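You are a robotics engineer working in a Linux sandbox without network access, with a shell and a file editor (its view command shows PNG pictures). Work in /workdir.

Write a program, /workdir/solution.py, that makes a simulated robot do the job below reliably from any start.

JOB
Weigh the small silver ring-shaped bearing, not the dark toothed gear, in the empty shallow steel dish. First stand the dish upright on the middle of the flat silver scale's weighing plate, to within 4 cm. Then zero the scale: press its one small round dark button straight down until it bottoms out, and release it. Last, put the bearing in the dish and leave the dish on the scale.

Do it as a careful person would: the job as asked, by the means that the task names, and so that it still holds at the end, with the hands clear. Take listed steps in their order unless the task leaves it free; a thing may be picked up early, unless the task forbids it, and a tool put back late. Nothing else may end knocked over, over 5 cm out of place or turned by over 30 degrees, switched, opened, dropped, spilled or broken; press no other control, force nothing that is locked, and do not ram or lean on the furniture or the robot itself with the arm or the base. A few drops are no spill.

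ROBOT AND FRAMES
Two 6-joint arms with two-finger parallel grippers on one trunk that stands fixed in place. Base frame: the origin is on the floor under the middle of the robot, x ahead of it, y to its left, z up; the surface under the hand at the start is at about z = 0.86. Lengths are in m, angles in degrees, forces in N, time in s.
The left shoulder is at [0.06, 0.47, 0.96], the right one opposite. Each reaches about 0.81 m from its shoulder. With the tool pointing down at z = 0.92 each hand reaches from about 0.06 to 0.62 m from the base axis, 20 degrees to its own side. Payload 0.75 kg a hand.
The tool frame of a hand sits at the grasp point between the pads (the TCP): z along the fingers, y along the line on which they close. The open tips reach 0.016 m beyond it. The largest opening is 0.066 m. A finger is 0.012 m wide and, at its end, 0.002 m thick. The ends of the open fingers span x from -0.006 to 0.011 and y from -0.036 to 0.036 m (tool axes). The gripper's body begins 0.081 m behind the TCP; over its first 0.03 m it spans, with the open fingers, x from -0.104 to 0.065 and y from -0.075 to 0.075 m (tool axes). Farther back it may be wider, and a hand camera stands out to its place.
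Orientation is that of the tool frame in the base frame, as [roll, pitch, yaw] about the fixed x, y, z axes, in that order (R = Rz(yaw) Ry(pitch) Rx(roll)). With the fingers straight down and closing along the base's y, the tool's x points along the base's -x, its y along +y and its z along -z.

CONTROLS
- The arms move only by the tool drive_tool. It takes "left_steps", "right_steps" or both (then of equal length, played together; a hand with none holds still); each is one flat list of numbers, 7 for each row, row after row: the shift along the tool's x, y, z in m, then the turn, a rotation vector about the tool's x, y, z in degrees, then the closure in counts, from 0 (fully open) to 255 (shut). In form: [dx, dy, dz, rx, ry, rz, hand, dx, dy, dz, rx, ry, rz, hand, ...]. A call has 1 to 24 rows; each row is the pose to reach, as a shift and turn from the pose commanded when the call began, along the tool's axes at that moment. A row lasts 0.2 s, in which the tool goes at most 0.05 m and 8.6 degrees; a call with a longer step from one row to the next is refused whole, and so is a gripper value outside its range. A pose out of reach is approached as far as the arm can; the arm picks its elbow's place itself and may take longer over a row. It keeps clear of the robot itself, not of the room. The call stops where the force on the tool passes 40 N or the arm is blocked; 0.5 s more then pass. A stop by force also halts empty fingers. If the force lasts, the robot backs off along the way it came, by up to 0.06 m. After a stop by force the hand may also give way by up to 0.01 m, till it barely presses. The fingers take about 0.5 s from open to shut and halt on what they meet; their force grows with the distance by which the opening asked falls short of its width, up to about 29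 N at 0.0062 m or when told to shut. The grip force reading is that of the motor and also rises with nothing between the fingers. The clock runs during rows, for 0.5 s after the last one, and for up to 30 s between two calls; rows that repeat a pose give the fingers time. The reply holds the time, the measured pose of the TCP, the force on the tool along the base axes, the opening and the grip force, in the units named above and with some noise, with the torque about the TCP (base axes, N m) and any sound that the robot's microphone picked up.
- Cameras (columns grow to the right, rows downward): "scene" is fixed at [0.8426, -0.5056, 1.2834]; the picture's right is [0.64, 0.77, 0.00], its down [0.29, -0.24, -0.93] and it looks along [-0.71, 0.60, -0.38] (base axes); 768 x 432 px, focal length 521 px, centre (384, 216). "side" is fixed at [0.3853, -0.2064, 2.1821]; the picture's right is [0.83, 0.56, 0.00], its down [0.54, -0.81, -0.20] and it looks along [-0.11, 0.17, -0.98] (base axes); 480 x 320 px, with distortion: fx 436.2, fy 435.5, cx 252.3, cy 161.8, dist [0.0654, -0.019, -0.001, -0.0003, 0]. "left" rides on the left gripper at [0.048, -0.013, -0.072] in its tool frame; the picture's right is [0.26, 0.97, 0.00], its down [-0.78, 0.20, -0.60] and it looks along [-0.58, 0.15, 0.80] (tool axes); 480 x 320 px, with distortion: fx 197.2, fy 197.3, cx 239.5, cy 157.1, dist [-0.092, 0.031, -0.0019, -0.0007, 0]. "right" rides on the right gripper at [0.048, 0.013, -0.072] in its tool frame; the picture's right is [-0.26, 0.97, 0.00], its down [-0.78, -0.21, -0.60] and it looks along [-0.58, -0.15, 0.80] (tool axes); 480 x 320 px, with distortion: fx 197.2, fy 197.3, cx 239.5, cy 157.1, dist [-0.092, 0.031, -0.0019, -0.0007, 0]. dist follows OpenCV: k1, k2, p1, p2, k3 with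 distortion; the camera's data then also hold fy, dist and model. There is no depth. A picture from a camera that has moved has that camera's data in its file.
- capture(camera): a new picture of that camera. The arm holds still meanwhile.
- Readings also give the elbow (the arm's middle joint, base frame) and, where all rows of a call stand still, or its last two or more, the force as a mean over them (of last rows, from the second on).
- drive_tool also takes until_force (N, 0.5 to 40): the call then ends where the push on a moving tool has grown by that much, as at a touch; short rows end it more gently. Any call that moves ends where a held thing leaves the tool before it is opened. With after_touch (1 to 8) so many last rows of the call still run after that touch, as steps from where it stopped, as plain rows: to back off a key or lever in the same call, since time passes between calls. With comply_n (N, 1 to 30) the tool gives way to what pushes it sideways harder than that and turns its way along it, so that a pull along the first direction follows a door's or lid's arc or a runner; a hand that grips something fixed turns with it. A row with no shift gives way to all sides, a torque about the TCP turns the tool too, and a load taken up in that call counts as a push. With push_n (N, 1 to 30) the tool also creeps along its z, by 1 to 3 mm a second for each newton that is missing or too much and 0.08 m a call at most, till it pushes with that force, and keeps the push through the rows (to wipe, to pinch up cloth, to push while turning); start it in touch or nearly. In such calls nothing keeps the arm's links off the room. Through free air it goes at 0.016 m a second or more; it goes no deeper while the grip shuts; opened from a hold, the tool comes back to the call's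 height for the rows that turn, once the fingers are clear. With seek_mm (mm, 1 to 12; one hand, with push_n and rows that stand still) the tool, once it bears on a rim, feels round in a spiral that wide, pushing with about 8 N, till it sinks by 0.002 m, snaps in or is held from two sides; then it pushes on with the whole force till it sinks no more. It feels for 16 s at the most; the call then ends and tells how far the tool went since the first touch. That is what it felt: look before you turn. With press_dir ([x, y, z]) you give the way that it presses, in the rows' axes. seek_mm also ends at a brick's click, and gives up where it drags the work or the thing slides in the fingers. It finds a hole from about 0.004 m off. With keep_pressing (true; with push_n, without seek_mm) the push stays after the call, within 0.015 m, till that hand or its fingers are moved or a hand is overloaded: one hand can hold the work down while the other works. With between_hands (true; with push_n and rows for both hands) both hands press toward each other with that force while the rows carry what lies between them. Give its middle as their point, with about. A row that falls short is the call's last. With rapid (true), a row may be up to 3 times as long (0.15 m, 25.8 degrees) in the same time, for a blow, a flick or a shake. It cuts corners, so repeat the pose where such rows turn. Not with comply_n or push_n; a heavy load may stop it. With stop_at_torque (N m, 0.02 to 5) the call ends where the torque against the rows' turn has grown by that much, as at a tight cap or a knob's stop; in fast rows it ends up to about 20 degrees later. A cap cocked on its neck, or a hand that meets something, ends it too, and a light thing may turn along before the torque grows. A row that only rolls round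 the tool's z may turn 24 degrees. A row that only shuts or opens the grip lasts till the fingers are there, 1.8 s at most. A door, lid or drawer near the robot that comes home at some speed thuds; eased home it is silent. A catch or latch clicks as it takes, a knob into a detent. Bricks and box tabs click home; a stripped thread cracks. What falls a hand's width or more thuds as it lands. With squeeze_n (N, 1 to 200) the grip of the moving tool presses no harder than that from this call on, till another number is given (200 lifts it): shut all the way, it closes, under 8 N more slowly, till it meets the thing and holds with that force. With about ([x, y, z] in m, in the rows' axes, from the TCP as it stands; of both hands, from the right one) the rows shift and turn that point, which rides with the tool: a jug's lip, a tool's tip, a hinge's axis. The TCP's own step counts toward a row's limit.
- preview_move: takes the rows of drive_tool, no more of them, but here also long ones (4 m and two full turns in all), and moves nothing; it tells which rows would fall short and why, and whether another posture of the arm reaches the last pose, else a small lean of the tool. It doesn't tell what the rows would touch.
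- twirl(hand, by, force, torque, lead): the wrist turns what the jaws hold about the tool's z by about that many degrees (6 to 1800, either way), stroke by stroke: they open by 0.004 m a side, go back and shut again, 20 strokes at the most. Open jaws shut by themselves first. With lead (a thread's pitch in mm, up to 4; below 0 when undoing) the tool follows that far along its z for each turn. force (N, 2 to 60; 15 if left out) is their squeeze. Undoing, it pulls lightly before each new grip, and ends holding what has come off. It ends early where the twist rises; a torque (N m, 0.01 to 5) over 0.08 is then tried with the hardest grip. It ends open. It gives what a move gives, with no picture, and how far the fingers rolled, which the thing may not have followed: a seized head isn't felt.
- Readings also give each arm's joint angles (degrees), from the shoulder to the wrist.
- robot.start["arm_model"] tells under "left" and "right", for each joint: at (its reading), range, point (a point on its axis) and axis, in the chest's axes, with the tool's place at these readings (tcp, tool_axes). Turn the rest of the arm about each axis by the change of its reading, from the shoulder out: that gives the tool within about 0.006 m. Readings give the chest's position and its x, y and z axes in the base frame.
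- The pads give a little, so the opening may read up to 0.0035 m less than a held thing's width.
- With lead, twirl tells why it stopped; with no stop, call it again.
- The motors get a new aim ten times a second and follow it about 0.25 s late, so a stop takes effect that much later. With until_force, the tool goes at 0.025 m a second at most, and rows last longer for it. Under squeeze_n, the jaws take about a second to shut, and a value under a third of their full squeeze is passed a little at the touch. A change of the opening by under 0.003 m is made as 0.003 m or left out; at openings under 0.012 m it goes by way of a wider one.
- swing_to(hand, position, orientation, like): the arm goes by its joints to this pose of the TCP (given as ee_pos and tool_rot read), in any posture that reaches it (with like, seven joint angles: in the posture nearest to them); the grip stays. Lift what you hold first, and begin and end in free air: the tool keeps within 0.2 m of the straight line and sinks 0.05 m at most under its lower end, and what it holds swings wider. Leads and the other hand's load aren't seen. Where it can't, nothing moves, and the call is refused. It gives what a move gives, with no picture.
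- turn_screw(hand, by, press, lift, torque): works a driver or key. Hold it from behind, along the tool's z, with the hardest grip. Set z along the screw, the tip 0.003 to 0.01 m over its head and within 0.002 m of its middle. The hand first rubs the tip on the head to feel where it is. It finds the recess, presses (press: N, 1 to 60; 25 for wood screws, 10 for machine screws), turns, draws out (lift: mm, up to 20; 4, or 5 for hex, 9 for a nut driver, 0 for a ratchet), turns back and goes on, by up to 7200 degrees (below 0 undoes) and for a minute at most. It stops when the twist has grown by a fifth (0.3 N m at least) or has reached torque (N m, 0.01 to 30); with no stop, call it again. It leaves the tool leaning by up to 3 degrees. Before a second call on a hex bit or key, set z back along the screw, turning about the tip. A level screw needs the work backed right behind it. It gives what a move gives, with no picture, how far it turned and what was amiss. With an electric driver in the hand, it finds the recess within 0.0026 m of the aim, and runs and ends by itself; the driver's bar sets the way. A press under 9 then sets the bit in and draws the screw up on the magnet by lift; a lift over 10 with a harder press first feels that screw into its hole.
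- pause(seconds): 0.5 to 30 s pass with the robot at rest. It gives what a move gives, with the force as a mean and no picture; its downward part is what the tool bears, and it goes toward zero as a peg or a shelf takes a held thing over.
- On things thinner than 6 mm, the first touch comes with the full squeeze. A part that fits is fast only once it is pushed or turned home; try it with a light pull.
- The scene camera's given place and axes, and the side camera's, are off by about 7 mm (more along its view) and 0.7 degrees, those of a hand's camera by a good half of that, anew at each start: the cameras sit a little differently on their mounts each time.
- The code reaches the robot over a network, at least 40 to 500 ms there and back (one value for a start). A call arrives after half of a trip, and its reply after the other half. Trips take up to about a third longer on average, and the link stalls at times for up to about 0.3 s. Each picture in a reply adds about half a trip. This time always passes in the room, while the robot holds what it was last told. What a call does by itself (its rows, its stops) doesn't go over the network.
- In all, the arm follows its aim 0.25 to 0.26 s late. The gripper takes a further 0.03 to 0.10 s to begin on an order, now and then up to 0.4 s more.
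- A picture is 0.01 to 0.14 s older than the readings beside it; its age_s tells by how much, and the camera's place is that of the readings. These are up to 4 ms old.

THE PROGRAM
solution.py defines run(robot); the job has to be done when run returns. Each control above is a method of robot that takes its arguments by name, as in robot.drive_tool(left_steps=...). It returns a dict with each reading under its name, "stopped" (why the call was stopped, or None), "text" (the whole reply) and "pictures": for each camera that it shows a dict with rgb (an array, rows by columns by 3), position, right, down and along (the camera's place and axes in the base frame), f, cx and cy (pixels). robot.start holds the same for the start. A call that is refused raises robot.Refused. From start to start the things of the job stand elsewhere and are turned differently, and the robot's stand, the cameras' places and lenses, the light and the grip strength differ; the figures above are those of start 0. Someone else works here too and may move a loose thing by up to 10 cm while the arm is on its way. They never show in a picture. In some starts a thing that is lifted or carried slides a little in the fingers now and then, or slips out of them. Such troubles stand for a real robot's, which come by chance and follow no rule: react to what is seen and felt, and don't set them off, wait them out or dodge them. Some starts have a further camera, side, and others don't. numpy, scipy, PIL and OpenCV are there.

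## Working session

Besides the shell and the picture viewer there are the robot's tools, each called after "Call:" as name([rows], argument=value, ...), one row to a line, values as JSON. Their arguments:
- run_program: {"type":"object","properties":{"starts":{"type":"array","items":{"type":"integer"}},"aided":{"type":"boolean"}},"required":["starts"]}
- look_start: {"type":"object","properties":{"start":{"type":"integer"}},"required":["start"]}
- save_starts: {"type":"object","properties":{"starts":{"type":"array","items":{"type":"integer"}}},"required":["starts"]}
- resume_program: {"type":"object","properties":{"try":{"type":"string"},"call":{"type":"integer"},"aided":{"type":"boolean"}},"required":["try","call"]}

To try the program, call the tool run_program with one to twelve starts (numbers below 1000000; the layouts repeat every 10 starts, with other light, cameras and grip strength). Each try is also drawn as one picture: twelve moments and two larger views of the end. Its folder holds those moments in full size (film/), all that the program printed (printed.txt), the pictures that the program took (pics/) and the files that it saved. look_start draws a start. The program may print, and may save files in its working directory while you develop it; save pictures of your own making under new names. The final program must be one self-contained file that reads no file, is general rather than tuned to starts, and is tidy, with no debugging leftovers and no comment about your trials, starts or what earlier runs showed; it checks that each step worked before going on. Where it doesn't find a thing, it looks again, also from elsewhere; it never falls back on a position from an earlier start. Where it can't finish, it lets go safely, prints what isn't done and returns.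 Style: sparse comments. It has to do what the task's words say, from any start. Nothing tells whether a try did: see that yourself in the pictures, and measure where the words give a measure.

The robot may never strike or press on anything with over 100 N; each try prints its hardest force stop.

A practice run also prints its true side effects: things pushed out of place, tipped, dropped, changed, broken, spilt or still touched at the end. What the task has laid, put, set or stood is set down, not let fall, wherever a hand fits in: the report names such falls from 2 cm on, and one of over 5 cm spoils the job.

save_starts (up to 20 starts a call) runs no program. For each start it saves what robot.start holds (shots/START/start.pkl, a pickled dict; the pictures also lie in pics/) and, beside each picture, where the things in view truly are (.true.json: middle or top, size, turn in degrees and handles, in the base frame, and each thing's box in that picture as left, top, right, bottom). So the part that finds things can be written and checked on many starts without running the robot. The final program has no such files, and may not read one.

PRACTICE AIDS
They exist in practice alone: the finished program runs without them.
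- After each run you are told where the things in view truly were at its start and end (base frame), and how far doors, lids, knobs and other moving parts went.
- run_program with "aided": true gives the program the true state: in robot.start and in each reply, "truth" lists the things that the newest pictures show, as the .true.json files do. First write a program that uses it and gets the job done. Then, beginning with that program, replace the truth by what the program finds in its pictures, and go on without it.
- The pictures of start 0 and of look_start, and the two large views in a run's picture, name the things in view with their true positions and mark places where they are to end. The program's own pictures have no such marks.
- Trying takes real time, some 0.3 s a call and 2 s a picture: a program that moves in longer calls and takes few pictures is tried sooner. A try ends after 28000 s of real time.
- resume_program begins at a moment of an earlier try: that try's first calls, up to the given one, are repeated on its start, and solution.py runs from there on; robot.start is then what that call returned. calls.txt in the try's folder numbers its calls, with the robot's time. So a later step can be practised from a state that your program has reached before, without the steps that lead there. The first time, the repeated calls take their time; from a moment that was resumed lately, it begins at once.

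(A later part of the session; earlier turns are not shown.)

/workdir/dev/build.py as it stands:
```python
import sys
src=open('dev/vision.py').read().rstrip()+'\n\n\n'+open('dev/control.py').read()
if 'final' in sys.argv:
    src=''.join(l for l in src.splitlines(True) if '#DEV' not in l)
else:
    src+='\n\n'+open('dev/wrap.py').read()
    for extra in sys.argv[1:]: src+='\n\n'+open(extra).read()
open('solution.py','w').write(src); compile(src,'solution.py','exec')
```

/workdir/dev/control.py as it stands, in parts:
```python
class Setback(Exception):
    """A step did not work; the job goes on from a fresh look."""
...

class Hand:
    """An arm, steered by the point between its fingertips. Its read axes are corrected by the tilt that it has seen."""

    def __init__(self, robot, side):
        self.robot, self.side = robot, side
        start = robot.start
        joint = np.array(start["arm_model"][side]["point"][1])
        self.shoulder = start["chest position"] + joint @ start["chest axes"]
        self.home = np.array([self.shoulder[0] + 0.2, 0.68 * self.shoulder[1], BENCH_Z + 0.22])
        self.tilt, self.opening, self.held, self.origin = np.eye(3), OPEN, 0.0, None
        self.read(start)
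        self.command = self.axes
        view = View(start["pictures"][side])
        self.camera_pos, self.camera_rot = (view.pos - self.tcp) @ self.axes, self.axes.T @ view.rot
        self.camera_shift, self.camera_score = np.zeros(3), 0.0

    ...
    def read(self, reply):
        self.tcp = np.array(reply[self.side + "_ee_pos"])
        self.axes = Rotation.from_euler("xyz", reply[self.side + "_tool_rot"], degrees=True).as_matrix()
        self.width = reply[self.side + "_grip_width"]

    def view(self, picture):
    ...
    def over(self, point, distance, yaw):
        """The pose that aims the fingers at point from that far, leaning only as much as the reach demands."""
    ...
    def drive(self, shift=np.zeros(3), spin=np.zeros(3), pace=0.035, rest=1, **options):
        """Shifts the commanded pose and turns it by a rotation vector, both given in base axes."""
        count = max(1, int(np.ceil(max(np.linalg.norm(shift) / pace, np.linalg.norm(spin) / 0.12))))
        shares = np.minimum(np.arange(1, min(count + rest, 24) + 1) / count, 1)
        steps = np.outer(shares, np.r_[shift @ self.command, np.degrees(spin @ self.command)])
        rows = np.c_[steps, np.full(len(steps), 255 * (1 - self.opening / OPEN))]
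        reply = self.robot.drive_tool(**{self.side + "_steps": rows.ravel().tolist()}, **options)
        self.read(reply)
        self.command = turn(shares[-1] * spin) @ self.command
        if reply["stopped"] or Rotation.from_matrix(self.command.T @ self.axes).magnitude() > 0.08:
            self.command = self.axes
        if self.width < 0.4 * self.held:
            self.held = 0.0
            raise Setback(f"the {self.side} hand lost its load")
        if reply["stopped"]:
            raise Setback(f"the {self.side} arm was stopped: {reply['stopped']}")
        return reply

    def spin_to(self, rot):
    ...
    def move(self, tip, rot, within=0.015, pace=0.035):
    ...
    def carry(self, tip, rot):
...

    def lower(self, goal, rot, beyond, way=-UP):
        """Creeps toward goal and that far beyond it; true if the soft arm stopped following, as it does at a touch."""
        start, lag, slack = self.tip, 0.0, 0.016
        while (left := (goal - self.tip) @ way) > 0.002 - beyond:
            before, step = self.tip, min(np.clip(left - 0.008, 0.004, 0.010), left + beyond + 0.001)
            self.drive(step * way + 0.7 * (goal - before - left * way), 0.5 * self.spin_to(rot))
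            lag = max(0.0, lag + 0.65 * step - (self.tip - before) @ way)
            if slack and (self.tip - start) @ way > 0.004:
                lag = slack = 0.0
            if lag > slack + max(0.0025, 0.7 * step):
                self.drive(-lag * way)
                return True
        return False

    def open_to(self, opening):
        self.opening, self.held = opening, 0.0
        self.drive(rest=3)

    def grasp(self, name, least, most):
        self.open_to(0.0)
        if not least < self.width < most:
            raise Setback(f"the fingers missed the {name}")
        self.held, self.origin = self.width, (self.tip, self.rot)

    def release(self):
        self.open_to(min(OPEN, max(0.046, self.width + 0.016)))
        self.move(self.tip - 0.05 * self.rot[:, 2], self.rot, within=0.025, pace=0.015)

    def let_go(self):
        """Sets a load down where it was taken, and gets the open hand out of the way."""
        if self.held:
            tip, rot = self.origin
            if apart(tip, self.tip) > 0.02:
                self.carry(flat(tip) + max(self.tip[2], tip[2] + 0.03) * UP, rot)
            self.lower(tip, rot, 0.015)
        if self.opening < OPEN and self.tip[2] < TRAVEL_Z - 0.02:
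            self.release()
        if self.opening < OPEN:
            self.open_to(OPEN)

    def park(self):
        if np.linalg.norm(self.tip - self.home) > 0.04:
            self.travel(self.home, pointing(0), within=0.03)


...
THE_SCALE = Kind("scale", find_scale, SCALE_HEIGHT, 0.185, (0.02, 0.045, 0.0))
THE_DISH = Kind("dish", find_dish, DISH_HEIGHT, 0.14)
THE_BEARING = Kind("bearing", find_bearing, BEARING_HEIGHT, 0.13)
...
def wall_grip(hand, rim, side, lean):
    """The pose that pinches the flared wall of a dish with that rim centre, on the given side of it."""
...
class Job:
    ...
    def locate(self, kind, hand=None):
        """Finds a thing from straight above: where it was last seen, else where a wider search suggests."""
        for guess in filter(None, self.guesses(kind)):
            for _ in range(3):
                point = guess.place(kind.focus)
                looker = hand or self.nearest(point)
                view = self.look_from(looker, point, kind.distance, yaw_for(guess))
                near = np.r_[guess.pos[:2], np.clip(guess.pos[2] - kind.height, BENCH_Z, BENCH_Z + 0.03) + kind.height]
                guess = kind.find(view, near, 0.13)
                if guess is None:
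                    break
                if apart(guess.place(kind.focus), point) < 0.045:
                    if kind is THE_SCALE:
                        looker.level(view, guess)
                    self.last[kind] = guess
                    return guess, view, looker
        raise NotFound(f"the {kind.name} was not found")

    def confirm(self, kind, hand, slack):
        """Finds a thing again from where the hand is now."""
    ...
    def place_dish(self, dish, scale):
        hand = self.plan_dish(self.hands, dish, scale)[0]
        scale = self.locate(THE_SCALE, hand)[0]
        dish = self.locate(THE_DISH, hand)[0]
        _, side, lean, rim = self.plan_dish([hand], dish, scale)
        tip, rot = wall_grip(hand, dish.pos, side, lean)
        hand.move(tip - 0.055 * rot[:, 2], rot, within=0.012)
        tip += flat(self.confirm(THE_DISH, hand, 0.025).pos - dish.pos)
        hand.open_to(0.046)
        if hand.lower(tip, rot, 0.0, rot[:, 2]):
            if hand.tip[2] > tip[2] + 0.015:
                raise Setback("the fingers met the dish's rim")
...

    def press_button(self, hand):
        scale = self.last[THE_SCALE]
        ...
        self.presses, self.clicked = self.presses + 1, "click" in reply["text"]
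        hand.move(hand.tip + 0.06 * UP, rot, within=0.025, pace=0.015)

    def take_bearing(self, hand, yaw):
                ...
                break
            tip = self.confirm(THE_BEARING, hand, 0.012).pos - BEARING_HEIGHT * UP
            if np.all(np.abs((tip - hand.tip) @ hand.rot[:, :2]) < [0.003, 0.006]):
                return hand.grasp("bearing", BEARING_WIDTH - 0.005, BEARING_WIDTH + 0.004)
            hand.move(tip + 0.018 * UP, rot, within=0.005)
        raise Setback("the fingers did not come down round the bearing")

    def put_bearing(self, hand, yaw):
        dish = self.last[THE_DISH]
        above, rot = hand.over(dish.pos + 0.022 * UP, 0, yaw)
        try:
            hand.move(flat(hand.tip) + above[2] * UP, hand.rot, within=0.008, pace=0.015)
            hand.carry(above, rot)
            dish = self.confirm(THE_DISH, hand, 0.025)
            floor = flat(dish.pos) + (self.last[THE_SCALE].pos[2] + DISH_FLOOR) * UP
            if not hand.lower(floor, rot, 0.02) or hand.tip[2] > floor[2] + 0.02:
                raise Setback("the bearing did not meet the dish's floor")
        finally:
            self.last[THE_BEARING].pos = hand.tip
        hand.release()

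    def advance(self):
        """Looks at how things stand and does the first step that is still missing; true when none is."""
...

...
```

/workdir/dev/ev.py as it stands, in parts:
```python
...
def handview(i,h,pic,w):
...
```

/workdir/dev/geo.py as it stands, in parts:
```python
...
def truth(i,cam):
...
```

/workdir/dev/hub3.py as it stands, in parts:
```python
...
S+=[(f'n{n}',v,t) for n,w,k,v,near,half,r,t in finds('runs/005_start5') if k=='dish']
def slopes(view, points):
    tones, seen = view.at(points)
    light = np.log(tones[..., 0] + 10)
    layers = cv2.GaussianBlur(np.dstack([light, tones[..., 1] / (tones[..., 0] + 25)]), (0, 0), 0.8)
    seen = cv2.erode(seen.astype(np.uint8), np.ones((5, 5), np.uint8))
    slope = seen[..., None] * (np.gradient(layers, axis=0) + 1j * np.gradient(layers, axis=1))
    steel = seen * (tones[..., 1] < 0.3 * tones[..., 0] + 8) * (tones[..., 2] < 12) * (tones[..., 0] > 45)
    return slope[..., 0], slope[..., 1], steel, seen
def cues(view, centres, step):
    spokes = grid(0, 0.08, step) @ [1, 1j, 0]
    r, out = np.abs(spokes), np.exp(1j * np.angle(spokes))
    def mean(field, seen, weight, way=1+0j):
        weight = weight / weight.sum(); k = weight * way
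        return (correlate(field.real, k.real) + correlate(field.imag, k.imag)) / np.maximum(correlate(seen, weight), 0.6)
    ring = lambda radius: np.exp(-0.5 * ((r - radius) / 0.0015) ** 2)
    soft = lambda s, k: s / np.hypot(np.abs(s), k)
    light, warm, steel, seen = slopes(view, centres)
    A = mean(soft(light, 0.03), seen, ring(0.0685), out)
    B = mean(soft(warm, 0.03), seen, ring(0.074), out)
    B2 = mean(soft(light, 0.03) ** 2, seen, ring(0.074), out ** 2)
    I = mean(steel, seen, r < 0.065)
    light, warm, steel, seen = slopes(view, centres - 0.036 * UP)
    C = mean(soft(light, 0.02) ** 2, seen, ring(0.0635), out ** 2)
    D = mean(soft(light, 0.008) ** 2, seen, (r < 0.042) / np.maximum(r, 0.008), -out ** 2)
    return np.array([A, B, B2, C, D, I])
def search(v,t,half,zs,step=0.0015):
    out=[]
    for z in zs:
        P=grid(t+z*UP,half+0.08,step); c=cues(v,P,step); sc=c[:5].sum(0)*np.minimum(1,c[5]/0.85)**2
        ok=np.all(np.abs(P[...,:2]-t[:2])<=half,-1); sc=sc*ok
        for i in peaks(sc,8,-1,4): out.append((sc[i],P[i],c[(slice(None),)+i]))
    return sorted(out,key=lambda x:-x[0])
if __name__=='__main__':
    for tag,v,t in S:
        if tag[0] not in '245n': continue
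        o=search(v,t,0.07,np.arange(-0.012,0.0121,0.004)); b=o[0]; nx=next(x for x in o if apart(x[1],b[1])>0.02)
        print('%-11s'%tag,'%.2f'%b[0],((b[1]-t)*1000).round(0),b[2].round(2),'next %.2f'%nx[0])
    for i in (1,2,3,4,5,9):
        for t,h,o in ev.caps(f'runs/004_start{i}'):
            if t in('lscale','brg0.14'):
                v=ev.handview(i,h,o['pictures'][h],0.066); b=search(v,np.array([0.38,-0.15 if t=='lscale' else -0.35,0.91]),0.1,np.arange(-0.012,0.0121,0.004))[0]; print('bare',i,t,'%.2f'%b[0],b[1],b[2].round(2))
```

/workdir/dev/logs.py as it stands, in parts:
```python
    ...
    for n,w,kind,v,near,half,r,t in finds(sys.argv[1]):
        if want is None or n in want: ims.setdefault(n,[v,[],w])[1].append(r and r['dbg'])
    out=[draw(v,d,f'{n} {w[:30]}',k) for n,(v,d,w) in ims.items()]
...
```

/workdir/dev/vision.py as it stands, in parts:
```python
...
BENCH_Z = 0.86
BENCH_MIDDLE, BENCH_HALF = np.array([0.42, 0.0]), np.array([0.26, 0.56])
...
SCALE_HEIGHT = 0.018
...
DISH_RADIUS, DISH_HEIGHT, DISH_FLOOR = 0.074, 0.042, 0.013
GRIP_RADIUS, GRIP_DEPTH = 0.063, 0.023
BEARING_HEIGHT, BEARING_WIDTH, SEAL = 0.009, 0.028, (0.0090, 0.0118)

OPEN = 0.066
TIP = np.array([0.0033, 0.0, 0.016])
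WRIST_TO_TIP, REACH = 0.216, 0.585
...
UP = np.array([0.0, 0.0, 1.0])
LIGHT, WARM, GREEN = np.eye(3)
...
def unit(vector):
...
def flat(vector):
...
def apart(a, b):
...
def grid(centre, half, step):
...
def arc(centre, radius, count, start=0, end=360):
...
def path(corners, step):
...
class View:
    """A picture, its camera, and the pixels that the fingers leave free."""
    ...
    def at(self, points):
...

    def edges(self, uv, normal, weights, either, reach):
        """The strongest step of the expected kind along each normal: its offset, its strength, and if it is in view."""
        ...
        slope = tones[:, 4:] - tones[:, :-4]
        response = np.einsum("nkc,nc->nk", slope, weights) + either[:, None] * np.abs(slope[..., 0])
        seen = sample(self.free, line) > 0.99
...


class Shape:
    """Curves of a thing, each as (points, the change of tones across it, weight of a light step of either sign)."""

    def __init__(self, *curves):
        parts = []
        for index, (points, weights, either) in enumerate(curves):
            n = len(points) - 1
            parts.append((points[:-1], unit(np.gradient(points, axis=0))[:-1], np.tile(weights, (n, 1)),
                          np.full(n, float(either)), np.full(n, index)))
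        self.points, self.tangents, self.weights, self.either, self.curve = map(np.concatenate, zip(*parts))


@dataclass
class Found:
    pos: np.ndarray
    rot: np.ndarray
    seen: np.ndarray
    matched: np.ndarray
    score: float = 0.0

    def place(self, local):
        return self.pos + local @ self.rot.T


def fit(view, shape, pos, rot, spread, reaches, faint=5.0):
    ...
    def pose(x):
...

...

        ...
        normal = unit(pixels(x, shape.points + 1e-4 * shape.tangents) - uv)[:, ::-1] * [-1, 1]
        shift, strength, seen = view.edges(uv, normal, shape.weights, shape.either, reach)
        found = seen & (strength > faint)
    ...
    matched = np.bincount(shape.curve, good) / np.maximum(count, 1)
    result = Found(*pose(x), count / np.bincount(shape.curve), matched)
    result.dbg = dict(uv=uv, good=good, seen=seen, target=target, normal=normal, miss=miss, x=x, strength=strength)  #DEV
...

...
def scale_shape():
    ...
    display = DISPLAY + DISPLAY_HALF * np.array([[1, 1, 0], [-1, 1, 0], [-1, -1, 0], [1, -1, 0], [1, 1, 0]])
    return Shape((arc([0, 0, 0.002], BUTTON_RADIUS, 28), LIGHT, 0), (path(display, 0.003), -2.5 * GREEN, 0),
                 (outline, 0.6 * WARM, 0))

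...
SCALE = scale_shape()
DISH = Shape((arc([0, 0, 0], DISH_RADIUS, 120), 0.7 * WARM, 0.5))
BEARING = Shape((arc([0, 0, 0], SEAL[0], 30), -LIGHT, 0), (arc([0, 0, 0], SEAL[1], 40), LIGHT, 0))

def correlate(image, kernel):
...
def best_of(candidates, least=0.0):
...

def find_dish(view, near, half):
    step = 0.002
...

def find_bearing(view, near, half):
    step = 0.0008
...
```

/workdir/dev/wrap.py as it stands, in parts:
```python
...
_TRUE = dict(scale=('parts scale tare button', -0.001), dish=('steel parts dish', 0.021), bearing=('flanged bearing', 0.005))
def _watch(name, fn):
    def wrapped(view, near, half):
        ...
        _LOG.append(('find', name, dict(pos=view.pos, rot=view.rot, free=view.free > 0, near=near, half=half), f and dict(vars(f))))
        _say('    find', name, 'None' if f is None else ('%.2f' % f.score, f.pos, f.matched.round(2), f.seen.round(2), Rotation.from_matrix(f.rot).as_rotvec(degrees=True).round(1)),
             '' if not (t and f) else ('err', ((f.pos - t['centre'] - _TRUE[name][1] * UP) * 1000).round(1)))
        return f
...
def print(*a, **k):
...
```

```bash
cd /workdir; python - <<'E'
s=open('dev/vision.py').read()
a=s.index('def find_dish('); b=s.index('def find_bearing(')
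s=s[:a]+'''def slopes(view, points):
    """A top view's gradients of brightness and of warmth as complex numbers, where it looks like steel, and is seen."""
    tones, seen = view.at(points)
    light, warm, green = np.moveaxis(tones, -1, 0)
    layers = cv2.GaussianBlur(np.dstack([np.log(light + 10), warm / (light + 25)]), (0, 0), 0.8)
    seen = cv2.erode(seen.astype(np.uint8), np.ones((5, 5), np.uint8))
    slope = seen[..., None] * (np.gradient(layers, axis=0) + 1j * np.gradient(layers, axis=1))
    return slope[..., 0], slope[..., 1], seen * (warm < 0.3 * light + 8) * (green < 12) * (light > 45), seen


def dish_match(view, rims, step):
    """For each rim centre, how well the rim's two edges, the floor's edge and the floor's radial sheen agree."""
    spokes = grid(0, 0.08, step) @ [1, 1j, 0]
    r, outward = np.abs(spokes), np.exp(1j * np.angle(spokes))

    def mean(field, seen, weight, way=1.0):
        kernel = way * weight / weight.sum()
        total = correlate(field.real, kernel.real) + correlate(field.imag, kernel.imag)
        return total / np.maximum(correlate(seen, weight / weight.sum()), 0.6)

    def soft(slope, knee):
        return slope / np.hypot(np.abs(slope), knee)

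    inner, outer, floor = (np.exp(-0.5 * ((r - radius) / step) ** 2) for radius in (0.0685, DISH_RADIUS, 0.0635))
    light, warm, steel, seen = slopes(view, rims)
    inside = np.minimum(1, mean(steel, seen, r < 0.065) / 0.85)
    match = mean(soft(light, 0.03), seen, inner, outward) + mean(soft(warm, 0.03), seen, outer, outward)
    match += mean(soft(light, 0.03) ** 2, seen, outer, outward ** 2)
    light, _, _, seen = slopes(view, rims - 0.036 * UP)
    match += mean(soft(light, 0.02) ** 2, seen, floor, outward ** 2)
    match += mean(soft(light, 0.008) ** 2, seen, (r < 0.042) / np.maximum(r, 0.008), -outward ** 2)
    return match * inside ** 2


def find_dish(view, near, half):
    step, rise = 0.0015, max(0.004, 0.022 * (view.pos[2] - near[2]))
    levels = round(min(0.018, 0.15 * np.max(half)) / rise)
    candidates = []
    for level in rise * np.arange(-levels, levels + 1):
        rims = grid(near + level * UP, np.add(half, 0.08), step)
        match = dish_match(view, rims, step) * np.all(np.abs(rims - near)[..., :2] <= half, -1)
        index = np.unravel_index(match.argmax(), match.shape)
        candidates.append(Found(rims[index], np.eye(3), match[index] - 5 * abs(level)))
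    return best_of(candidates, 1.2)


'''+s[b:]
s=s.replace('''    seen: np.ndarray
    matched: np.ndarray
    score: float = 0.0
''','''    score: float = 0.0
    seen: np.ndarray = None
    matched: np.ndarray = None
''')
s=s.replace("Found(*pose(x), count / np.bincount(shape.curve), matched)","Found(*pose(x), seen=count / np.bincount(shape.curve), matched=matched)")
s=s.replace('DISH = Shape((arc([0, 0, 0], DISH_RADIUS, 120), 0.7 * WARM, 0.5))\n','')
# the either-sign term was only used by the rim fit
s=s.replace('def edges(self, uv, normal, weights, either, reach)','def edges(self, uv, normal, weights, reach)')
s=s.replace(' + either[:, None] * np.abs(slope[..., 0])','')
s=s.replace('''    """Curves of a thing, each as (points, the change of tones across it, weight of a light step of either sign)."""''','''    """Curves of a thing, each as (points, the change of tones across it)."""''')
s=s.replace('''        for index, (points, weights, either) in enumerate(curves):
            n = len(points) - 1
            parts.append((points[:-1], unit(np.gradient(points, axis=0))[:-1], np.tile(weights, (n, 1)),
                          np.full(n, float(either)), np.full(n, index)))
        self.points, self.tangents, self.weights, self.either, self.curve = map(np.concatenate, zip(*parts))''','''        for index, (points, weights) in enumerate(curves):
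            n = len(points) - 1
            parts.append((points[:-1], unit(np.gradient(points, axis=0))[:-1], np.tile(weights, (n, 1)), [index] * n))
        self.points, self.tangents, self.weights, self.curve = map(np.concatenate, zip(*parts))''')
s=s.replace('shape.weights, shape.either, reach','shape.weights, reach')
s=s.replace('LIGHT, 0)','LIGHT)').replace('GREEN, 0)','GREEN)').replace('WARM, 0)','WARM)')
s=s.replace('GRIP_RADIUS, GRIP_DEPTH = 0.063, 0.023','GRIP_RADIUS, GRIP_DEPTH = 0.0635, 0.021')
open('dev/vision.py','w').write(s)

c=open('dev/control.py').read()
def rep(a,b):
    global c
    assert c.count(a)==1,(c.count(a),a)
    c=c.replace(a,b)
rep('''        self.tilt, self.opening, self.held, self.origin = np.eye(3), OPEN, 0.0, None
''','''        self.tilt, self.opening, self.load = np.eye(3), OPEN, None
''')
rep('''        self.width = reply[self.side + "_grip_width"]
''','''        self.width, self.force = reply[self.side + "_grip_width"], np.array(reply[self.side + "_wrist_force"])
''')
rep('''        if self.width < 0.4 * self.held:
            self.held = 0.0
            raise Setback(f"the {self.side} hand lost its load")
''','''        if self.load:
            self.load.thing.pos = self.tip + self.rot @ self.load.offset
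            if self.width < 0.4 * self.load.width:
                self.load = None
                raise Setback(f"the {self.side} hand lost its load")
''')
a=c.index('    def lower(self'); b=c.index('    def park(self')
c=c[:a]+'''    def lower(self, goal, rot, beyond, way=-UP):
        """Creeps to goal and that far beyond it; true if a touch ended that, felt as growing lag and force."""
        start, lag, friction = self.tip, 0.0, None
        while (left := (goal - self.tip) @ way) > 0.002 - beyond:
            if friction is None and left < 0.015 and (self.tip - start) @ way > 0.010:
                lag, friction = 0.0, -self.force @ way
            before, step = self.tip, min(np.clip(left - 0.005, 0.0025, 0.008), left + beyond)
            self.drive(step * way + 0.7 * (goal - before - left * way), 0.5 * self.spin_to(rot))
            lag, push = max(0.0, lag + 0.85 * step - (self.tip - before) @ way), -self.force @ way
            if friction is None:
                touched = lag > 0.02 or lag > 0.003 and push > 22
            else:
                touched = lag > 0.005 or lag > 0.001 and push > friction + 6
                friction += 0.5 * (push - friction) * (lag < 0.001)
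            if touched:
                self.drive(-min(lag + 0.001, 0.008) * way)
                return True
        return False

    def open_to(self, opening):
        self.opening, self.load = opening, None
        self.drive(rest=3)

    def grasp(self, thing, least, most):
        self.open_to(0.0)
        if not least < self.width < most:
            self.open_to(AJAR)
            raise Setback(f"the {self.side} hand missed its grip")
        self.load = Load(thing, (thing.pos - self.tip) @ self.rot, self.width, self.tip, self.rot)

    def withdraw(self):
        self.move(self.tip - 0.06 * self.rot[:, 2], self.rot, within=0.025, pace=0.015)
        self.open_to(OPEN)

    def let_go(self):
        """Sets a load down where it was taken, and backs the hand off."""
        if self.load:
            tip, rot = self.load.tip, self.load.rot
            if apart(tip, self.tip) > 0.02:
                self.move(self.tip + 0.015 * UP, self.rot, within=0.008)
                self.carry(flat(tip) + self.tip[2] * UP, rot)
            self.lower(tip, rot, 0.015)
            self.open_to(AJAR)
        if self.opening < OPEN:
            self.withdraw()

'''+c[b:]
rep('''class Hand:
''','''@dataclass
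class Load:
    """A held thing, its place in the tool's axes, the opening at the grip, and the pose at which it was taken."""
    thing: Found
    offset: np.ndarray
    width: float
    tip: np.ndarray
    rot: np.ndarray


class Hand:
''')
a=c.index('        hand.open_to(0.046)\n        if hand.lower(tip, rot, 0.0, rot'); b=c.index('    def press_button')
c=c[:a]+'''        hand.open_to(AJAR)
        if hand.lower(tip, rot, 0.0, rot[:, 2]):
            if hand.tip[2] > tip[2] + 0.015:
                raise Setback("the fingers met the dish's rim")
            hand.move(hand.tip - 0.01 * rot[:, 2], rot, within=0.004)
        hand.grasp(self.last[THE_DISH], 0.0008, 0.015)
        goal = wall_grip(hand, rim, side, lean)[0] + (hand.tip[2] - tip[2]) * UP
        lifted = hand.tip + 0.04 * UP
        hand.move(lifted, rot, within=0.006, pace=0.01)
        hand.carry(flat(goal) + lifted[2] * UP, rot)
        if not hand.lower(goal, rot, 0.03):
            raise Setback("the dish found nothing to stand on")
        hand.open_to(AJAR)
        hand.withdraw()

'''+c[b:]
rep('''        hand.move(hand.tip + 0.06 * UP, rot, within=0.025, pace=0.015)
''','''        hand.withdraw()
''')
rep('''        hand.open_to(0.046)
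''','''        hand.open_to(AJAR)
''')
rep('''            tip = self.confirm(THE_BEARING, hand, 0.012).pos - BEARING_HEIGHT * UP
''','''            bearing = self.confirm(THE_BEARING, hand, 0.012)
            tip = bearing.pos - BEARING_HEIGHT * UP
''')
rep('hand.grasp("bearing", ','hand.grasp(bearing, ')
rep('hand.move(tip + 0.018 * UP, rot, within=0.005)','hand.move(tip + 0.022 * UP, rot, within=0.005)')
a=c.index('    def put_bearing'); b=c.index('    def advance')
c=c[:a]+'''    def put_bearing(self, hand, yaw):
        top = self.last[THE_SCALE].pos[2]
        above, rot = hand.over(flat(self.last[THE_DISH].pos) + (top + DISH_HEIGHT + 0.028) * UP, 0, yaw)
        hand.move(flat(hand.tip) + above[2] * UP, hand.rot, within=0.008, pace=0.015)
        hand.carry(above, rot)
        floor = flat(self.confirm(THE_DISH, hand, 0.025).pos) + (top + DISH_FLOOR) * UP
        if not hand.lower(floor, rot, 0.02) or hand.tip[2] > floor[2] + 0.02:
            raise Setback("the bearing did not meet the dish's floor")
        hand.open_to(AJAR)
        hand.withdraw()

'''+c[b:]
rep('''                near = np.r_[guess.pos[:2], np.clip(guess.pos[2] - kind.height, BENCH_Z, BENCH_Z + 0.03) + kind.height]
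                guess = kind.find(view, near, 0.13)''','''                foot = np.clip(guess.pos[2] - kind.height, BENCH_Z, BENCH_Z + SCALE_HEIGHT)
                guess = kind.find(view, flat(guess.pos) + (foot + kind.height) * UP, 0.13)''')
open('dev/control.py','w').write(c)
s=open('dev/vision.py').read().replace('OPEN = 0.066\n','OPEN, AJAR = 0.066, 0.046\n'); open('dev/vision.py','w').write(s)
w=open('dev/wrap.py').read()
w=w.replace("""'None' if f is None else ('%.2f' % f.score, f.pos, f.matched.round(2), f.seen.round(2), Rotation.from_matrix(f.rot).as_rotvec(degrees=True).round(1)),
             '' if not (t and f) else ('err', ((f.pos - t['centre'] - _TRUE[name][1] * UP) * 1000).round(1)))""","""*(['None'] if f is None else ['%.2f' % f.score, f.pos] + ([f.matched.round(2), f.seen.round(2), Rotation.from_matrix(f.rot).as_rotvec(degrees=True).round(1)] if name == 'scale' else [])),
             *([] if not (t and f) else ['err', ((f.pos - t['centre'] - _TRUE[name][1] * UP) * 1000).round(1)]))""")
open('dev/wrap.py','w').write(w)
l=open('dev/logs.py').read().replace("r and r['dbg']","r and r.get('dbg')"); open('dev/logs.py','w').write(l)
E
cat > dev/ev4.py <<'E'
import sys; sys.path.insert(0,'dev')
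from ev import *
from multiprocessing import Pool
cv2.setNumThreads(1)
def one(i):
    s=start(i); T={}
    for c in s['pictures']: T.update(truth(i,c))
    line='%2d'%i; tt=np.zeros(3)
    for c in ['scene','side','right','left']:
        v=handview(i,c,s['pictures'][c],0.066) if c in('left','right') else View(s['pictures'][c])
        line+=' |'+c[:2]
        for k,(fn,n,h) in enumerate([(find_scale,'parts scale tare button',SCALE_HEIGHT),(find_dish,'steel parts dish',DISH_HEIGHT),(find_bearing,'flanged bearing',BEARING_HEIGHT)]):
            t0=time.process_time(); f=fn(v,np.r_[BENCH_MIDDLE,BENCH_Z+h],BENCH_HALF); tt[k]+=time.process_time()-t0
            line+='     --  ' if f is None else ' %.2f/%3.0f'%(f.score,1000*apart(f.pos,np.array(T[n]['centre'])))
    return line+' '+str(tt.round(1))
if __name__=='__main__':
    for l in Pool(4).map(one,range(20)): print(l)
E
nproc; time python dev/ev4.py; python dev/build.py
```

```text
2
 0 |sc 0.91/  9 1.82/ 12 0.93/  3 |si 0.69/ 10 2.26/ 10     --   |ri 1.00/  8     --       --   |le 0.90/  4 2.57/  9     --   [0.8 8.3 2.4]
 1 |sc 0.88/ 13 1.58/ 21 0.22/ 15 |si 0.64/  5     --       --   |ri 0.90/  8     --   0.65/  6 |le     --   2.57/ 16     --   [0.8 8.  2.4]
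 2 |sc 0.95/ 16 2.69/ 15     --   |si 0.97/ 10 1.84/ 13 0.24/ 16 |ri     --       --       --   |le     --   2.68/ 21     --   [0.8 8.5 2.5]
 3 |sc 0.84/ 12 2.30/ 13     --   |si 0.98/ 20 3.01/ 21     --   |ri 0.93/  7     --   0.61/  5 |le 0.66/ 24 2.70/  4     --   [0.8 8.2 2.3]
 4 |sc 0.97/  5 2.31/ 10     --   |si 0.97/  7 3.34/  7     --   |ri 0.97/ 11 1.25/ 26 0.87/ 20 |le 0.98/ 21 3.12/ 21     --   [0.8 8.2 2.6]
 5 |sc 0.76/ 11 1.72/ 20 0.70/  9 |si 0.97/  1 2.51/  2     --   |ri     --       --   0.85/ 27 |le 0.64/ 44 2.73/ 21     --   [0.8 8.  2.4]
 6 |sc 0.85/  2 1.76/ 18     --   |si 1.00/  2 2.26/  7     --   |ri 1.00/ 15     --   0.25/ 12 |le 0.98/  5 2.44/  4     --   [0.8 9.1 2.5]
 7 |sc 1.00/ 22 2.03/  8     --   |si 0.90/  5 2.48/  5     --   |ri 0.98/  4     --   0.66/  7 |le     --   2.84/  3     --   [0.8 7.9 2.4]
 8 |sc     --   1.88/ 25     --   |si     --   1.51/ 12     --   |ri 0.97/  6     --   0.86/  6 |le     --   2.74/  7     --   [0.7 8.8 2.4]
 9 |sc 0.81/ 21 2.51/  9 0.31/ 16 |si 0.97/  3 3.09/  5 0.30/  5 |ri 1.00/ 13 1.72/  6 0.84/ 14 |le 0.97/ 13 2.49/ 13     --   [0.8 8.3 2.5]
10 |sc 0.86/  8 1.72/ 11 0.88/  4 |si 0.97/  5 2.95/  7     --   |ri 0.88/  4     --   0.25/ 13 |le 0.98/  6 2.58/  9     --   [0.7 8.1 2.5]
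11 |sc 0.95/ 18 1.67/ 31 0.68/ 17 |si 0.91/ 11 2.73/ 12     --   |ri 0.97/  8     --   0.78/  7 |le     --   2.57/ 12     --   [0.8 8.2 2.5]
12 |sc 0.95/  6 1.90/ 16 0.37/ 19 |si 0.95/  3 2.19/  6     --   |ri 0.78/  9     --   0.91/  6 |le     --   2.57/ 19     --   [0.7 8.5 2.3]
13 |sc 0.79/ 21 1.91/ 12     --   |si 0.89/ 17 2.79/ 17 0.27/ 18 |ri 0.93/  8 1.32/215 0.71/  6 |le 0.64/ 25 2.78/  3     --   [0.7 9.1 2.4]
14 |sc 0.69/ 13     --       --   |si 0.93/  3 2.69/  2 0.46/  3 |ri 0.95/ 15     --   0.80/ 27 |le 0.97/ 23 2.89/ 22     --   [0.7 8.1 2.3]
15 |sc 0.98/  8 2.38/  6 0.36/  6 |si 0.72/ 17 2.37/ 17     --   |ri     --       --   0.88/ 28 |le 0.66/ 44 2.77/ 18 0.76/ 55 [0.7 8.1 2.5]
16 |sc 0.95/  8 1.65/ 25 0.86/  8 |si 0.81/  8 2.46/ 12 0.61/  5 |ri 1.00/ 12     --   0.80/ 13 |le     --   2.85/  4     --   [0.7 8.  2.3]
17 |sc 0.71/ 20 1.73/ 20 0.46/ 23 |si 0.55/  8 3.17/  9     --   |ri 0.96/  2     --   0.20/  5 |le     --   2.73/  8     --   [0.7 8.  2.4]
18 |sc 0.83/  9 1.54/ 23 0.71/ 14 |si     --   2.34/  7     --   |ri 0.97/  8     --   0.83/  9 |le 0.84/ 17 2.75/  7     --   [0.7 7.9 2.3]
19 |sc 0.96/ 27 1.90/ 12     --   |si 0.98/  7 2.92/  7     --   |ri 0.98/ 12     --   0.48/ 12 |le 0.98/ 15 2.53/ 13     --   [0.7 8.6 2.5]
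real	2m4.832s
user	3m50.477s
sys	0m8.373s
```

Call:
run_program(starts=[25,32,43,54,66,78], aided=true)

```text
start 25: the program ran to its end; ended at 165 s after 107 calls; force stops 0; side effects: none; picture: runs/006_start25/film.png
truly, at the start (base frame, m): steel parts dish middle [0.345, 0.16, 0.881], turned -44.0 degrees; parts scale pan top [0.388, -0.1, 0.878], turned -90.0 degrees; parts scale tare button middle [0.284, -0.155, 0.879], slid to -0.0 (shut 0.0, open 0.002); flanged bearing middle [0.312, -0.294, 0.864], turned -40.0 degrees; spur gear middle [0.44, -0.28, 0.866], turned -90.0 degrees; parts scale middle [0.37, -0.1, 0.869], turned -90.0 degrees; cap screw middle [0.537, -0.388, 0.864], turned -152.0 degrees; cap screw middle [0.564, -0.365, 0.864], turned -97.0 degrees; rubber test mat middle [0.655, -0.103, 0.861], turned -90.0 degrees; gear drawer middle [0.455, -0.06, 0.71], slid to 0.0 (shut 0.0, open 0.4)
truly, at the end (base frame, m): steel parts dish middle [0.396, -0.09, 0.899], turned -46.0 degrees; parts scale pan top [0.388, -0.1, 0.878], turned -90.0 degrees; parts scale tare button middle [0.284, -0.155, 0.879], slid to -0.0 (shut 0.0, open 0.002); flanged bearing middle [0.4, -0.092, 0.896], turned -38.0 degrees; spur gear middle [0.44, -0.28, 0.866], turned -90.0 degrees; parts scale middle [0.37, -0.1, 0.869], turned -90.0 degrees; cap screw middle [0.537, -0.388, 0.864], turned -152.0 degrees; cap screw middle [0.564, -0.365, 0.864], turned -97.0 degrees; cap screw middle [0.57, -0.437, 0.864], turned -42.0 degrees
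truly, parts that move: parts scale tare button slides from 0 (shut) to 2 (open) mm: -0 at the start, -0 to 2 on the way, -0 at the end; gear drawer slides from 0 (shut) to 400 (open) mm: 0 at the start, 0 to 0 on the way, 0 at the end; wheel drawer slides from 0 (shut) to 400 (open) mm: 0 at the start, 0 to 0 on the way, 0 at the end
digits 2
Done: the bearing lies in the dish on the zeroed scale.

start 32: the program ran to its end; ended at 196 s after 139 calls; force stops 0; side effects: none; picture: runs/006_start32/film.png
truly, at the start (base frame, m): steel parts dish middle [0.433, 0.147, 0.881], turned 141.0 degrees; parts scale pan top [0.388, -0.15, 0.878], turned -90.0 degrees; parts scale tare button middle [0.284, -0.205, 0.879], slid to -0.0 (shut 0.0, open 0.002); flanged bearing middle [0.279, -0.324, 0.864], turned 166.0 degrees; parts scale middle [0.37, -0.15, 0.869], turned -90.0 degrees; spur gear middle [0.44, -0.33, 0.866], turned -90.0 degrees; gear drawer middle [0.455, -0.11, 0.71], slid to 0.0 (shut 0.0, open 0.4); cap screw middle [0.537, -0.438, 0.864], turned -152.0 degrees; cap screw middle [0.564, -0.415, 0.864], turned -97.0 degrees; rubber test mat middle [0.655, -0.153, 0.861], turned -90.0 degrees
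truly, at the end (base frame, m): steel parts dish middle [0.4, -0.156, 0.899], turned 132.0 degrees; parts scale pan top [0.388, -0.15, 0.878], turned -90.0 degrees; parts scale tare button middle [0.284, -0.205, 0.879], slid to -0.0 (shut 0.0, open 0.002); flanged bearing middle [0.402, -0.155, 0.896], turned 164.0 degrees; spur gear middle [0.44, -0.33, 0.866], turned -90.0 degrees; parts scale middle [0.37, -0.15, 0.869], turned -90.0 degrees; cap screw middle [0.537, -0.438, 0.864], turned -152.0 degrees; cap screw middle [0.564, -0.415, 0.864], turned -97.0 degrees; cap screw middle [0.57, -0.487, 0.864], turned -42.0 degrees
truly, parts that move: parts scale tare button slides from 0 (shut) to 2 (open) mm: -0 at the start, -0 to 2 on the way, -0 at the end; gear drawer slides from 0 (shut) to 400 (open) mm: 0 at the start, 0 to 0 on the way, 0 at the end; wheel drawer slides from 0 (shut) to 400 (open) mm: 0 at the start, 0 to 0 on the way, 0 at the end
digits 2
Done: the bearing lies in the dish on the zeroed scale.

start 43: the program ran to its end; ended at 230 s after 162 calls; force stops 0; side effects: none; picture: runs/006_start43/film.png
truly, at the start (base frame, m): steel parts dish middle [0.417, 0.089, 0.881], turned -8.0 degrees; parts scale pan top [0.438, -0.1, 0.878], turned -90.0 degrees; parts scale tare button middle [0.334, -0.155, 0.879], slid to -0.0 (shut 0.0, open 0.002); flanged bearing middle [0.361, -0.277, 0.864], turned 32.0 degrees; parts scale middle [0.42, -0.1, 0.869], turned -90.0 degrees; spur gear middle [0.49, -0.28, 0.866], turned -90.0 degrees; cap screw middle [0.587, -0.388, 0.864], turned -152.0 degrees; cap screw middle [0.614, -0.365, 0.864], turned -97.0 degrees; cap screw middle [0.62, -0.437, 0.864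], turned -42.0 degrees; rubber test mat middle [0.705, -0.103, 0.861], turned -90.0 degrees
truly, at the end (base frame, m): steel parts dish middle [0.443, -0.098, 0.899], turned -20.0 degrees; parts scale pan top [0.438, -0.1, 0.878], turned -90.0 degrees; parts scale tare button middle [0.334, -0.155, 0.879], slid to -0.0 (shut 0.0, open 0.002); flanged bearing middle [0.443, -0.099, 0.896], turned 31.0 degrees; spur gear middle [0.49, -0.28, 0.866], turned -90.0 degrees; parts scale middle [0.42, -0.1, 0.869], turned -90.0 degrees; cap screw middle [0.587, -0.388, 0.864], turned -152.0 degrees; cap screw middle [0.614, -0.365, 0.864], turned -97.0 degrees; cap screw middle [0.62, -0.437, 0.864], turned -42.0 degrees
truly, parts that move: parts scale tare button slides from 0 (shut) to 2 (open) mm: -0 at the start, -0 to 2 on the way, -0 at the end; gear drawer slides from 0 (shut) to 400 (open) mm: 0 at the start, 0 to 0 on the way, 0 at the end
Setback: the dish is not where it was.
digits 2
Done: the bearing lies in the dish on the zeroed scale.

start 54: the program ran to its end; ended at 787 s after 542 calls; force stops 15, the hardest at 40 N; side effects: none; picture: runs/006_start54/film.png
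truly, at the start (base frame, m): steel parts dish middle [0.356, 0.148, 0.881], turned -140.0 degrees; parts scale pan top [0.438, -0.1, 0.878], turned -90.0 degrees; parts scale tare button middle [0.334, -0.155, 0.879], slid to -0.0 (shut 0.0, open 0.002); flanged bearing middle [0.3, -0.287, 0.864], turned 57.0 degrees; parts scale middle [0.42, -0.1, 0.869], turned -90.0 degrees; spur gear middle [0.49, -0.28, 0.866], turned -90.0 degrees; cap screw middle [0.587, -0.388, 0.864], turned -152.0 degrees; cap screw middle [0.614, -0.365, 0.864], turned -97.0 degrees
truly, at the end (base frame, m): steel parts dish middle [0.427, -0.127, 0.899], turned -150.0 degrees; parts scale pan top [0.438, -0.101, 0.878], turned -90.0 degrees; parts scale tare button middle [0.334, -0.156, 0.879], slid to -0.0 (shut 0.0, open 0.002); flanged bearing middle [0.3, -0.287, 0.864], turned 57.0 degrees; spur gear middle [0.49, -0.28, 0.866], turned -90.0 degrees; parts scale middle [0.42, -0.101, 0.869], turned -90.0 degrees; cap screw middle [0.587, -0.388, 0.864], turned -152.0 degrees; cap screw middle [0.614, -0.365, 0.864], turned -97.0 degrees; cap screw middle [0.62, -0.437, 0.864], turned -42.0 degrees
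truly, parts that move: parts scale tare button slides from 0 (shut) to 2 (open) mm: -0 at the start, -0 to -0 on the way, -0 at the end; gear drawer slides from 0 (shut) to 400 (open) mm: 0 at the start, 0 to 0 on the way, 0 at the end
om after the stop); the commanded pose is now the measured one.
Setback: the left arm was stopped: stopped in row 3 (left hand): the force on the tool passed its limit at 40 N (the readings are from after the stop); the commanded pose is now the measured one.
Setback: the left arm was stopped: stopped in row 3 (left hand): the force on the tool passed its limit at 40 N (the readings are from after the stop); the commanded pose is now the measured one.
Setback: the left arm was stopped: stopped in row 3 (left hand): the force on the tool passed its limit at 40 N (the readings are from after the stop); the commanded pose is now the measured one.
Setback: the left arm was stopped: stopped in row 3 (left hand): the force on the tool passed its limit at 40 N (the readings are from after the stop); the commanded pose is now the measured one.
Setback: the left arm was stopped: stopped in row 3 (left hand): the force on the tool passed its limit at 40 N (the readings are from after the stop); the commanded pose is now the measured one.
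Setback: the left arm was stopped: stopped in row 3 (left hand): the force on the tool passed its limit at 40 N (the readings are from after the stop); the commanded pose is now the measured one.
Setback: the left arm was stopped: stopped in row 3 (left hand): the force on the tool passed its limit at 40 N (the readings are from after the stop); the commanded pose is now the measured one.
Setback: the left arm was stopped: stopped in row 3 (left hand): the force on the tool passed its limit at 40 N (the readings are from after the stop); the commanded pose is now the measured one.
Setback: the left arm was stopped: stopped in row 3 (left hand): the force on the tool passed its limit at 40 N (the readings are from after the stop); the commanded pose is now the measured one.
Setback: the left arm was stopped: stopped in row 3 (left hand): the force on the tool passed its limit at 40 N (the readings are from after the stop); the commanded pose is now the measured one.
Setback: the left arm was stopped: stopped in row 3 (left hand): the force on the tool passed its limit at 40 N (the readings are from after the stop); the commanded pose is now the measured one.
Setback: the left arm was stopped: stopped in row 3 (left hand): the force on the tool passed its limit at 40 N (the readings are from after the stop); the commanded pose is now the measured one.
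Not done: stand the dish on the scale, zero the scale, put the bearing in the dish.

start 66: the program ran to its end; ended at 152 s after 106 calls; force stops 0; side effects: none; picture: runs/006_start66/film.png
truly, at the start (base frame, m): steel parts dish middle [0.409, 0.25, 0.881], turned -85.0 degrees; parts scale pan top [0.388, -0.05, 0.878], turned -90.0 degrees; parts scale tare button middle [0.284, -0.105, 0.879], slid to -0.0 (shut 0.0, open 0.002); flanged bearing middle [0.25, -0.309, 0.864], turned -38.0 degrees; parts scale middle [0.37, -0.05, 0.869], turned -90.0 degrees; spur gear middle [0.44, -0.23, 0.866], turned -90.0 degrees; gear drawer middle [0.455, -0.01, 0.71], slid to 0.0 (shut 0.0, open 0.4); cap screw middle [0.537, -0.338, 0.864], turned -152.0 degrees; cap screw middle [0.564, -0.315, 0.864], turned -97.0 degrees; rubber test mat middle [0.655, -0.053, 0.861], turned -90.0 degrees
truly, at the end (base frame, m): steel parts dish middle [0.392, -0.057, 0.899], turned -93.0 degrees; parts scale pan top [0.388, -0.05, 0.878], turned -90.0 degrees; parts scale tare button middle [0.284, -0.105, 0.879], slid to -0.0 (shut 0.0, open 0.002); flanged bearing middle [0.395, -0.055, 0.896], turned -23.0 degrees; spur gear middle [0.44, -0.23, 0.866], turned -90.0 degrees; cap screw middle [0.537, -0.338, 0.864], turned -152.0 degrees; parts scale middle [0.37, -0.05, 0.869], turned -90.0 degrees; cap screw middle [0.564, -0.315, 0.864], turned -97.0 degrees; cap screw middle [0.57, -0.387, 0.864], turned -42.0 degrees
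truly, parts that move: parts scale tare button slides from 0 (shut) to 2 (open) mm: -0 at the start, -0 to 2 on the way, -0 at the end; gear drawer slides from 0 (shut) to 400 (open) mm: 0 at the start, 0 to 0 on the way, 0 at the end; wheel drawer slides from 0 (shut) to 400 (open) mm: 0 at the start, 0 to 0 on the way, 0 at the end
digits 2
Done: the bearing lies in the dish on the zeroed scale.

start 78: the program ran to its end; ended at 143 s after 105 calls; force stops 0; side effects: none; picture: runs/006_start78/film.png
truly, at the start (base frame, m): steel parts dish middle [0.347, 0.212, 0.881], turned 8.0 degrees; parts scale pan top [0.388, -0.1, 0.878], turned -90.0 degrees; parts scale tare button middle [0.284, -0.155, 0.879], slid to -0.0 (shut 0.0, open 0.002); flanged bearing middle [0.279, -0.222, 0.864], turned -11.0 degrees; parts scale middle [0.37, -0.1, 0.869], turned -90.0 degrees; spur gear middle [0.44, -0.28, 0.866], turned -90.0 degrees; gear drawer middle [0.455, -0.06, 0.71], slid to 0.0 (shut 0.0, open 0.4); cap screw middle [0.537, -0.388, 0.864], turned -152.0 degrees; rubber test mat middle [0.655, -0.103, 0.861], turned -90.0 degrees; cap screw middle [0.564, -0.365, 0.864], turned -97.0 degrees
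truly, at the end (base frame, m): steel parts dish middle [0.392, -0.095, 0.899], turned 6.0 degrees; parts scale pan top [0.388, -0.1, 0.878], turned -90.0 degrees; parts scale tare button middle [0.284, -0.155, 0.879], slid to -0.0 (shut 0.0, open 0.002); flanged bearing middle [0.391, -0.095, 0.896], turned -11.0 degrees; spur gear middle [0.44, -0.28, 0.866], turned -90.0 degrees; parts scale middle [0.37, -0.1, 0.869], turned -90.0 degrees; cap screw middle [0.537, -0.388, 0.864], turned -152.0 degrees; cap screw middle [0.564, -0.365, 0.864], turned -97.0 degrees; cap screw middle [0.57, -0.437, 0.864], turned -42.0 degrees
truly, parts that move: parts scale tare button slides from 0 (shut) to 2 (open) mm: -0 at the start, -0 to 2 on the way, -0 at the end; gear drawer slides from 0 (shut) to 400 (open) mm: 0 at the start, 0 to 0 on the way, 0 at the end
digits 2
Done: the bearing lies in the dish on the zeroed scale.
```

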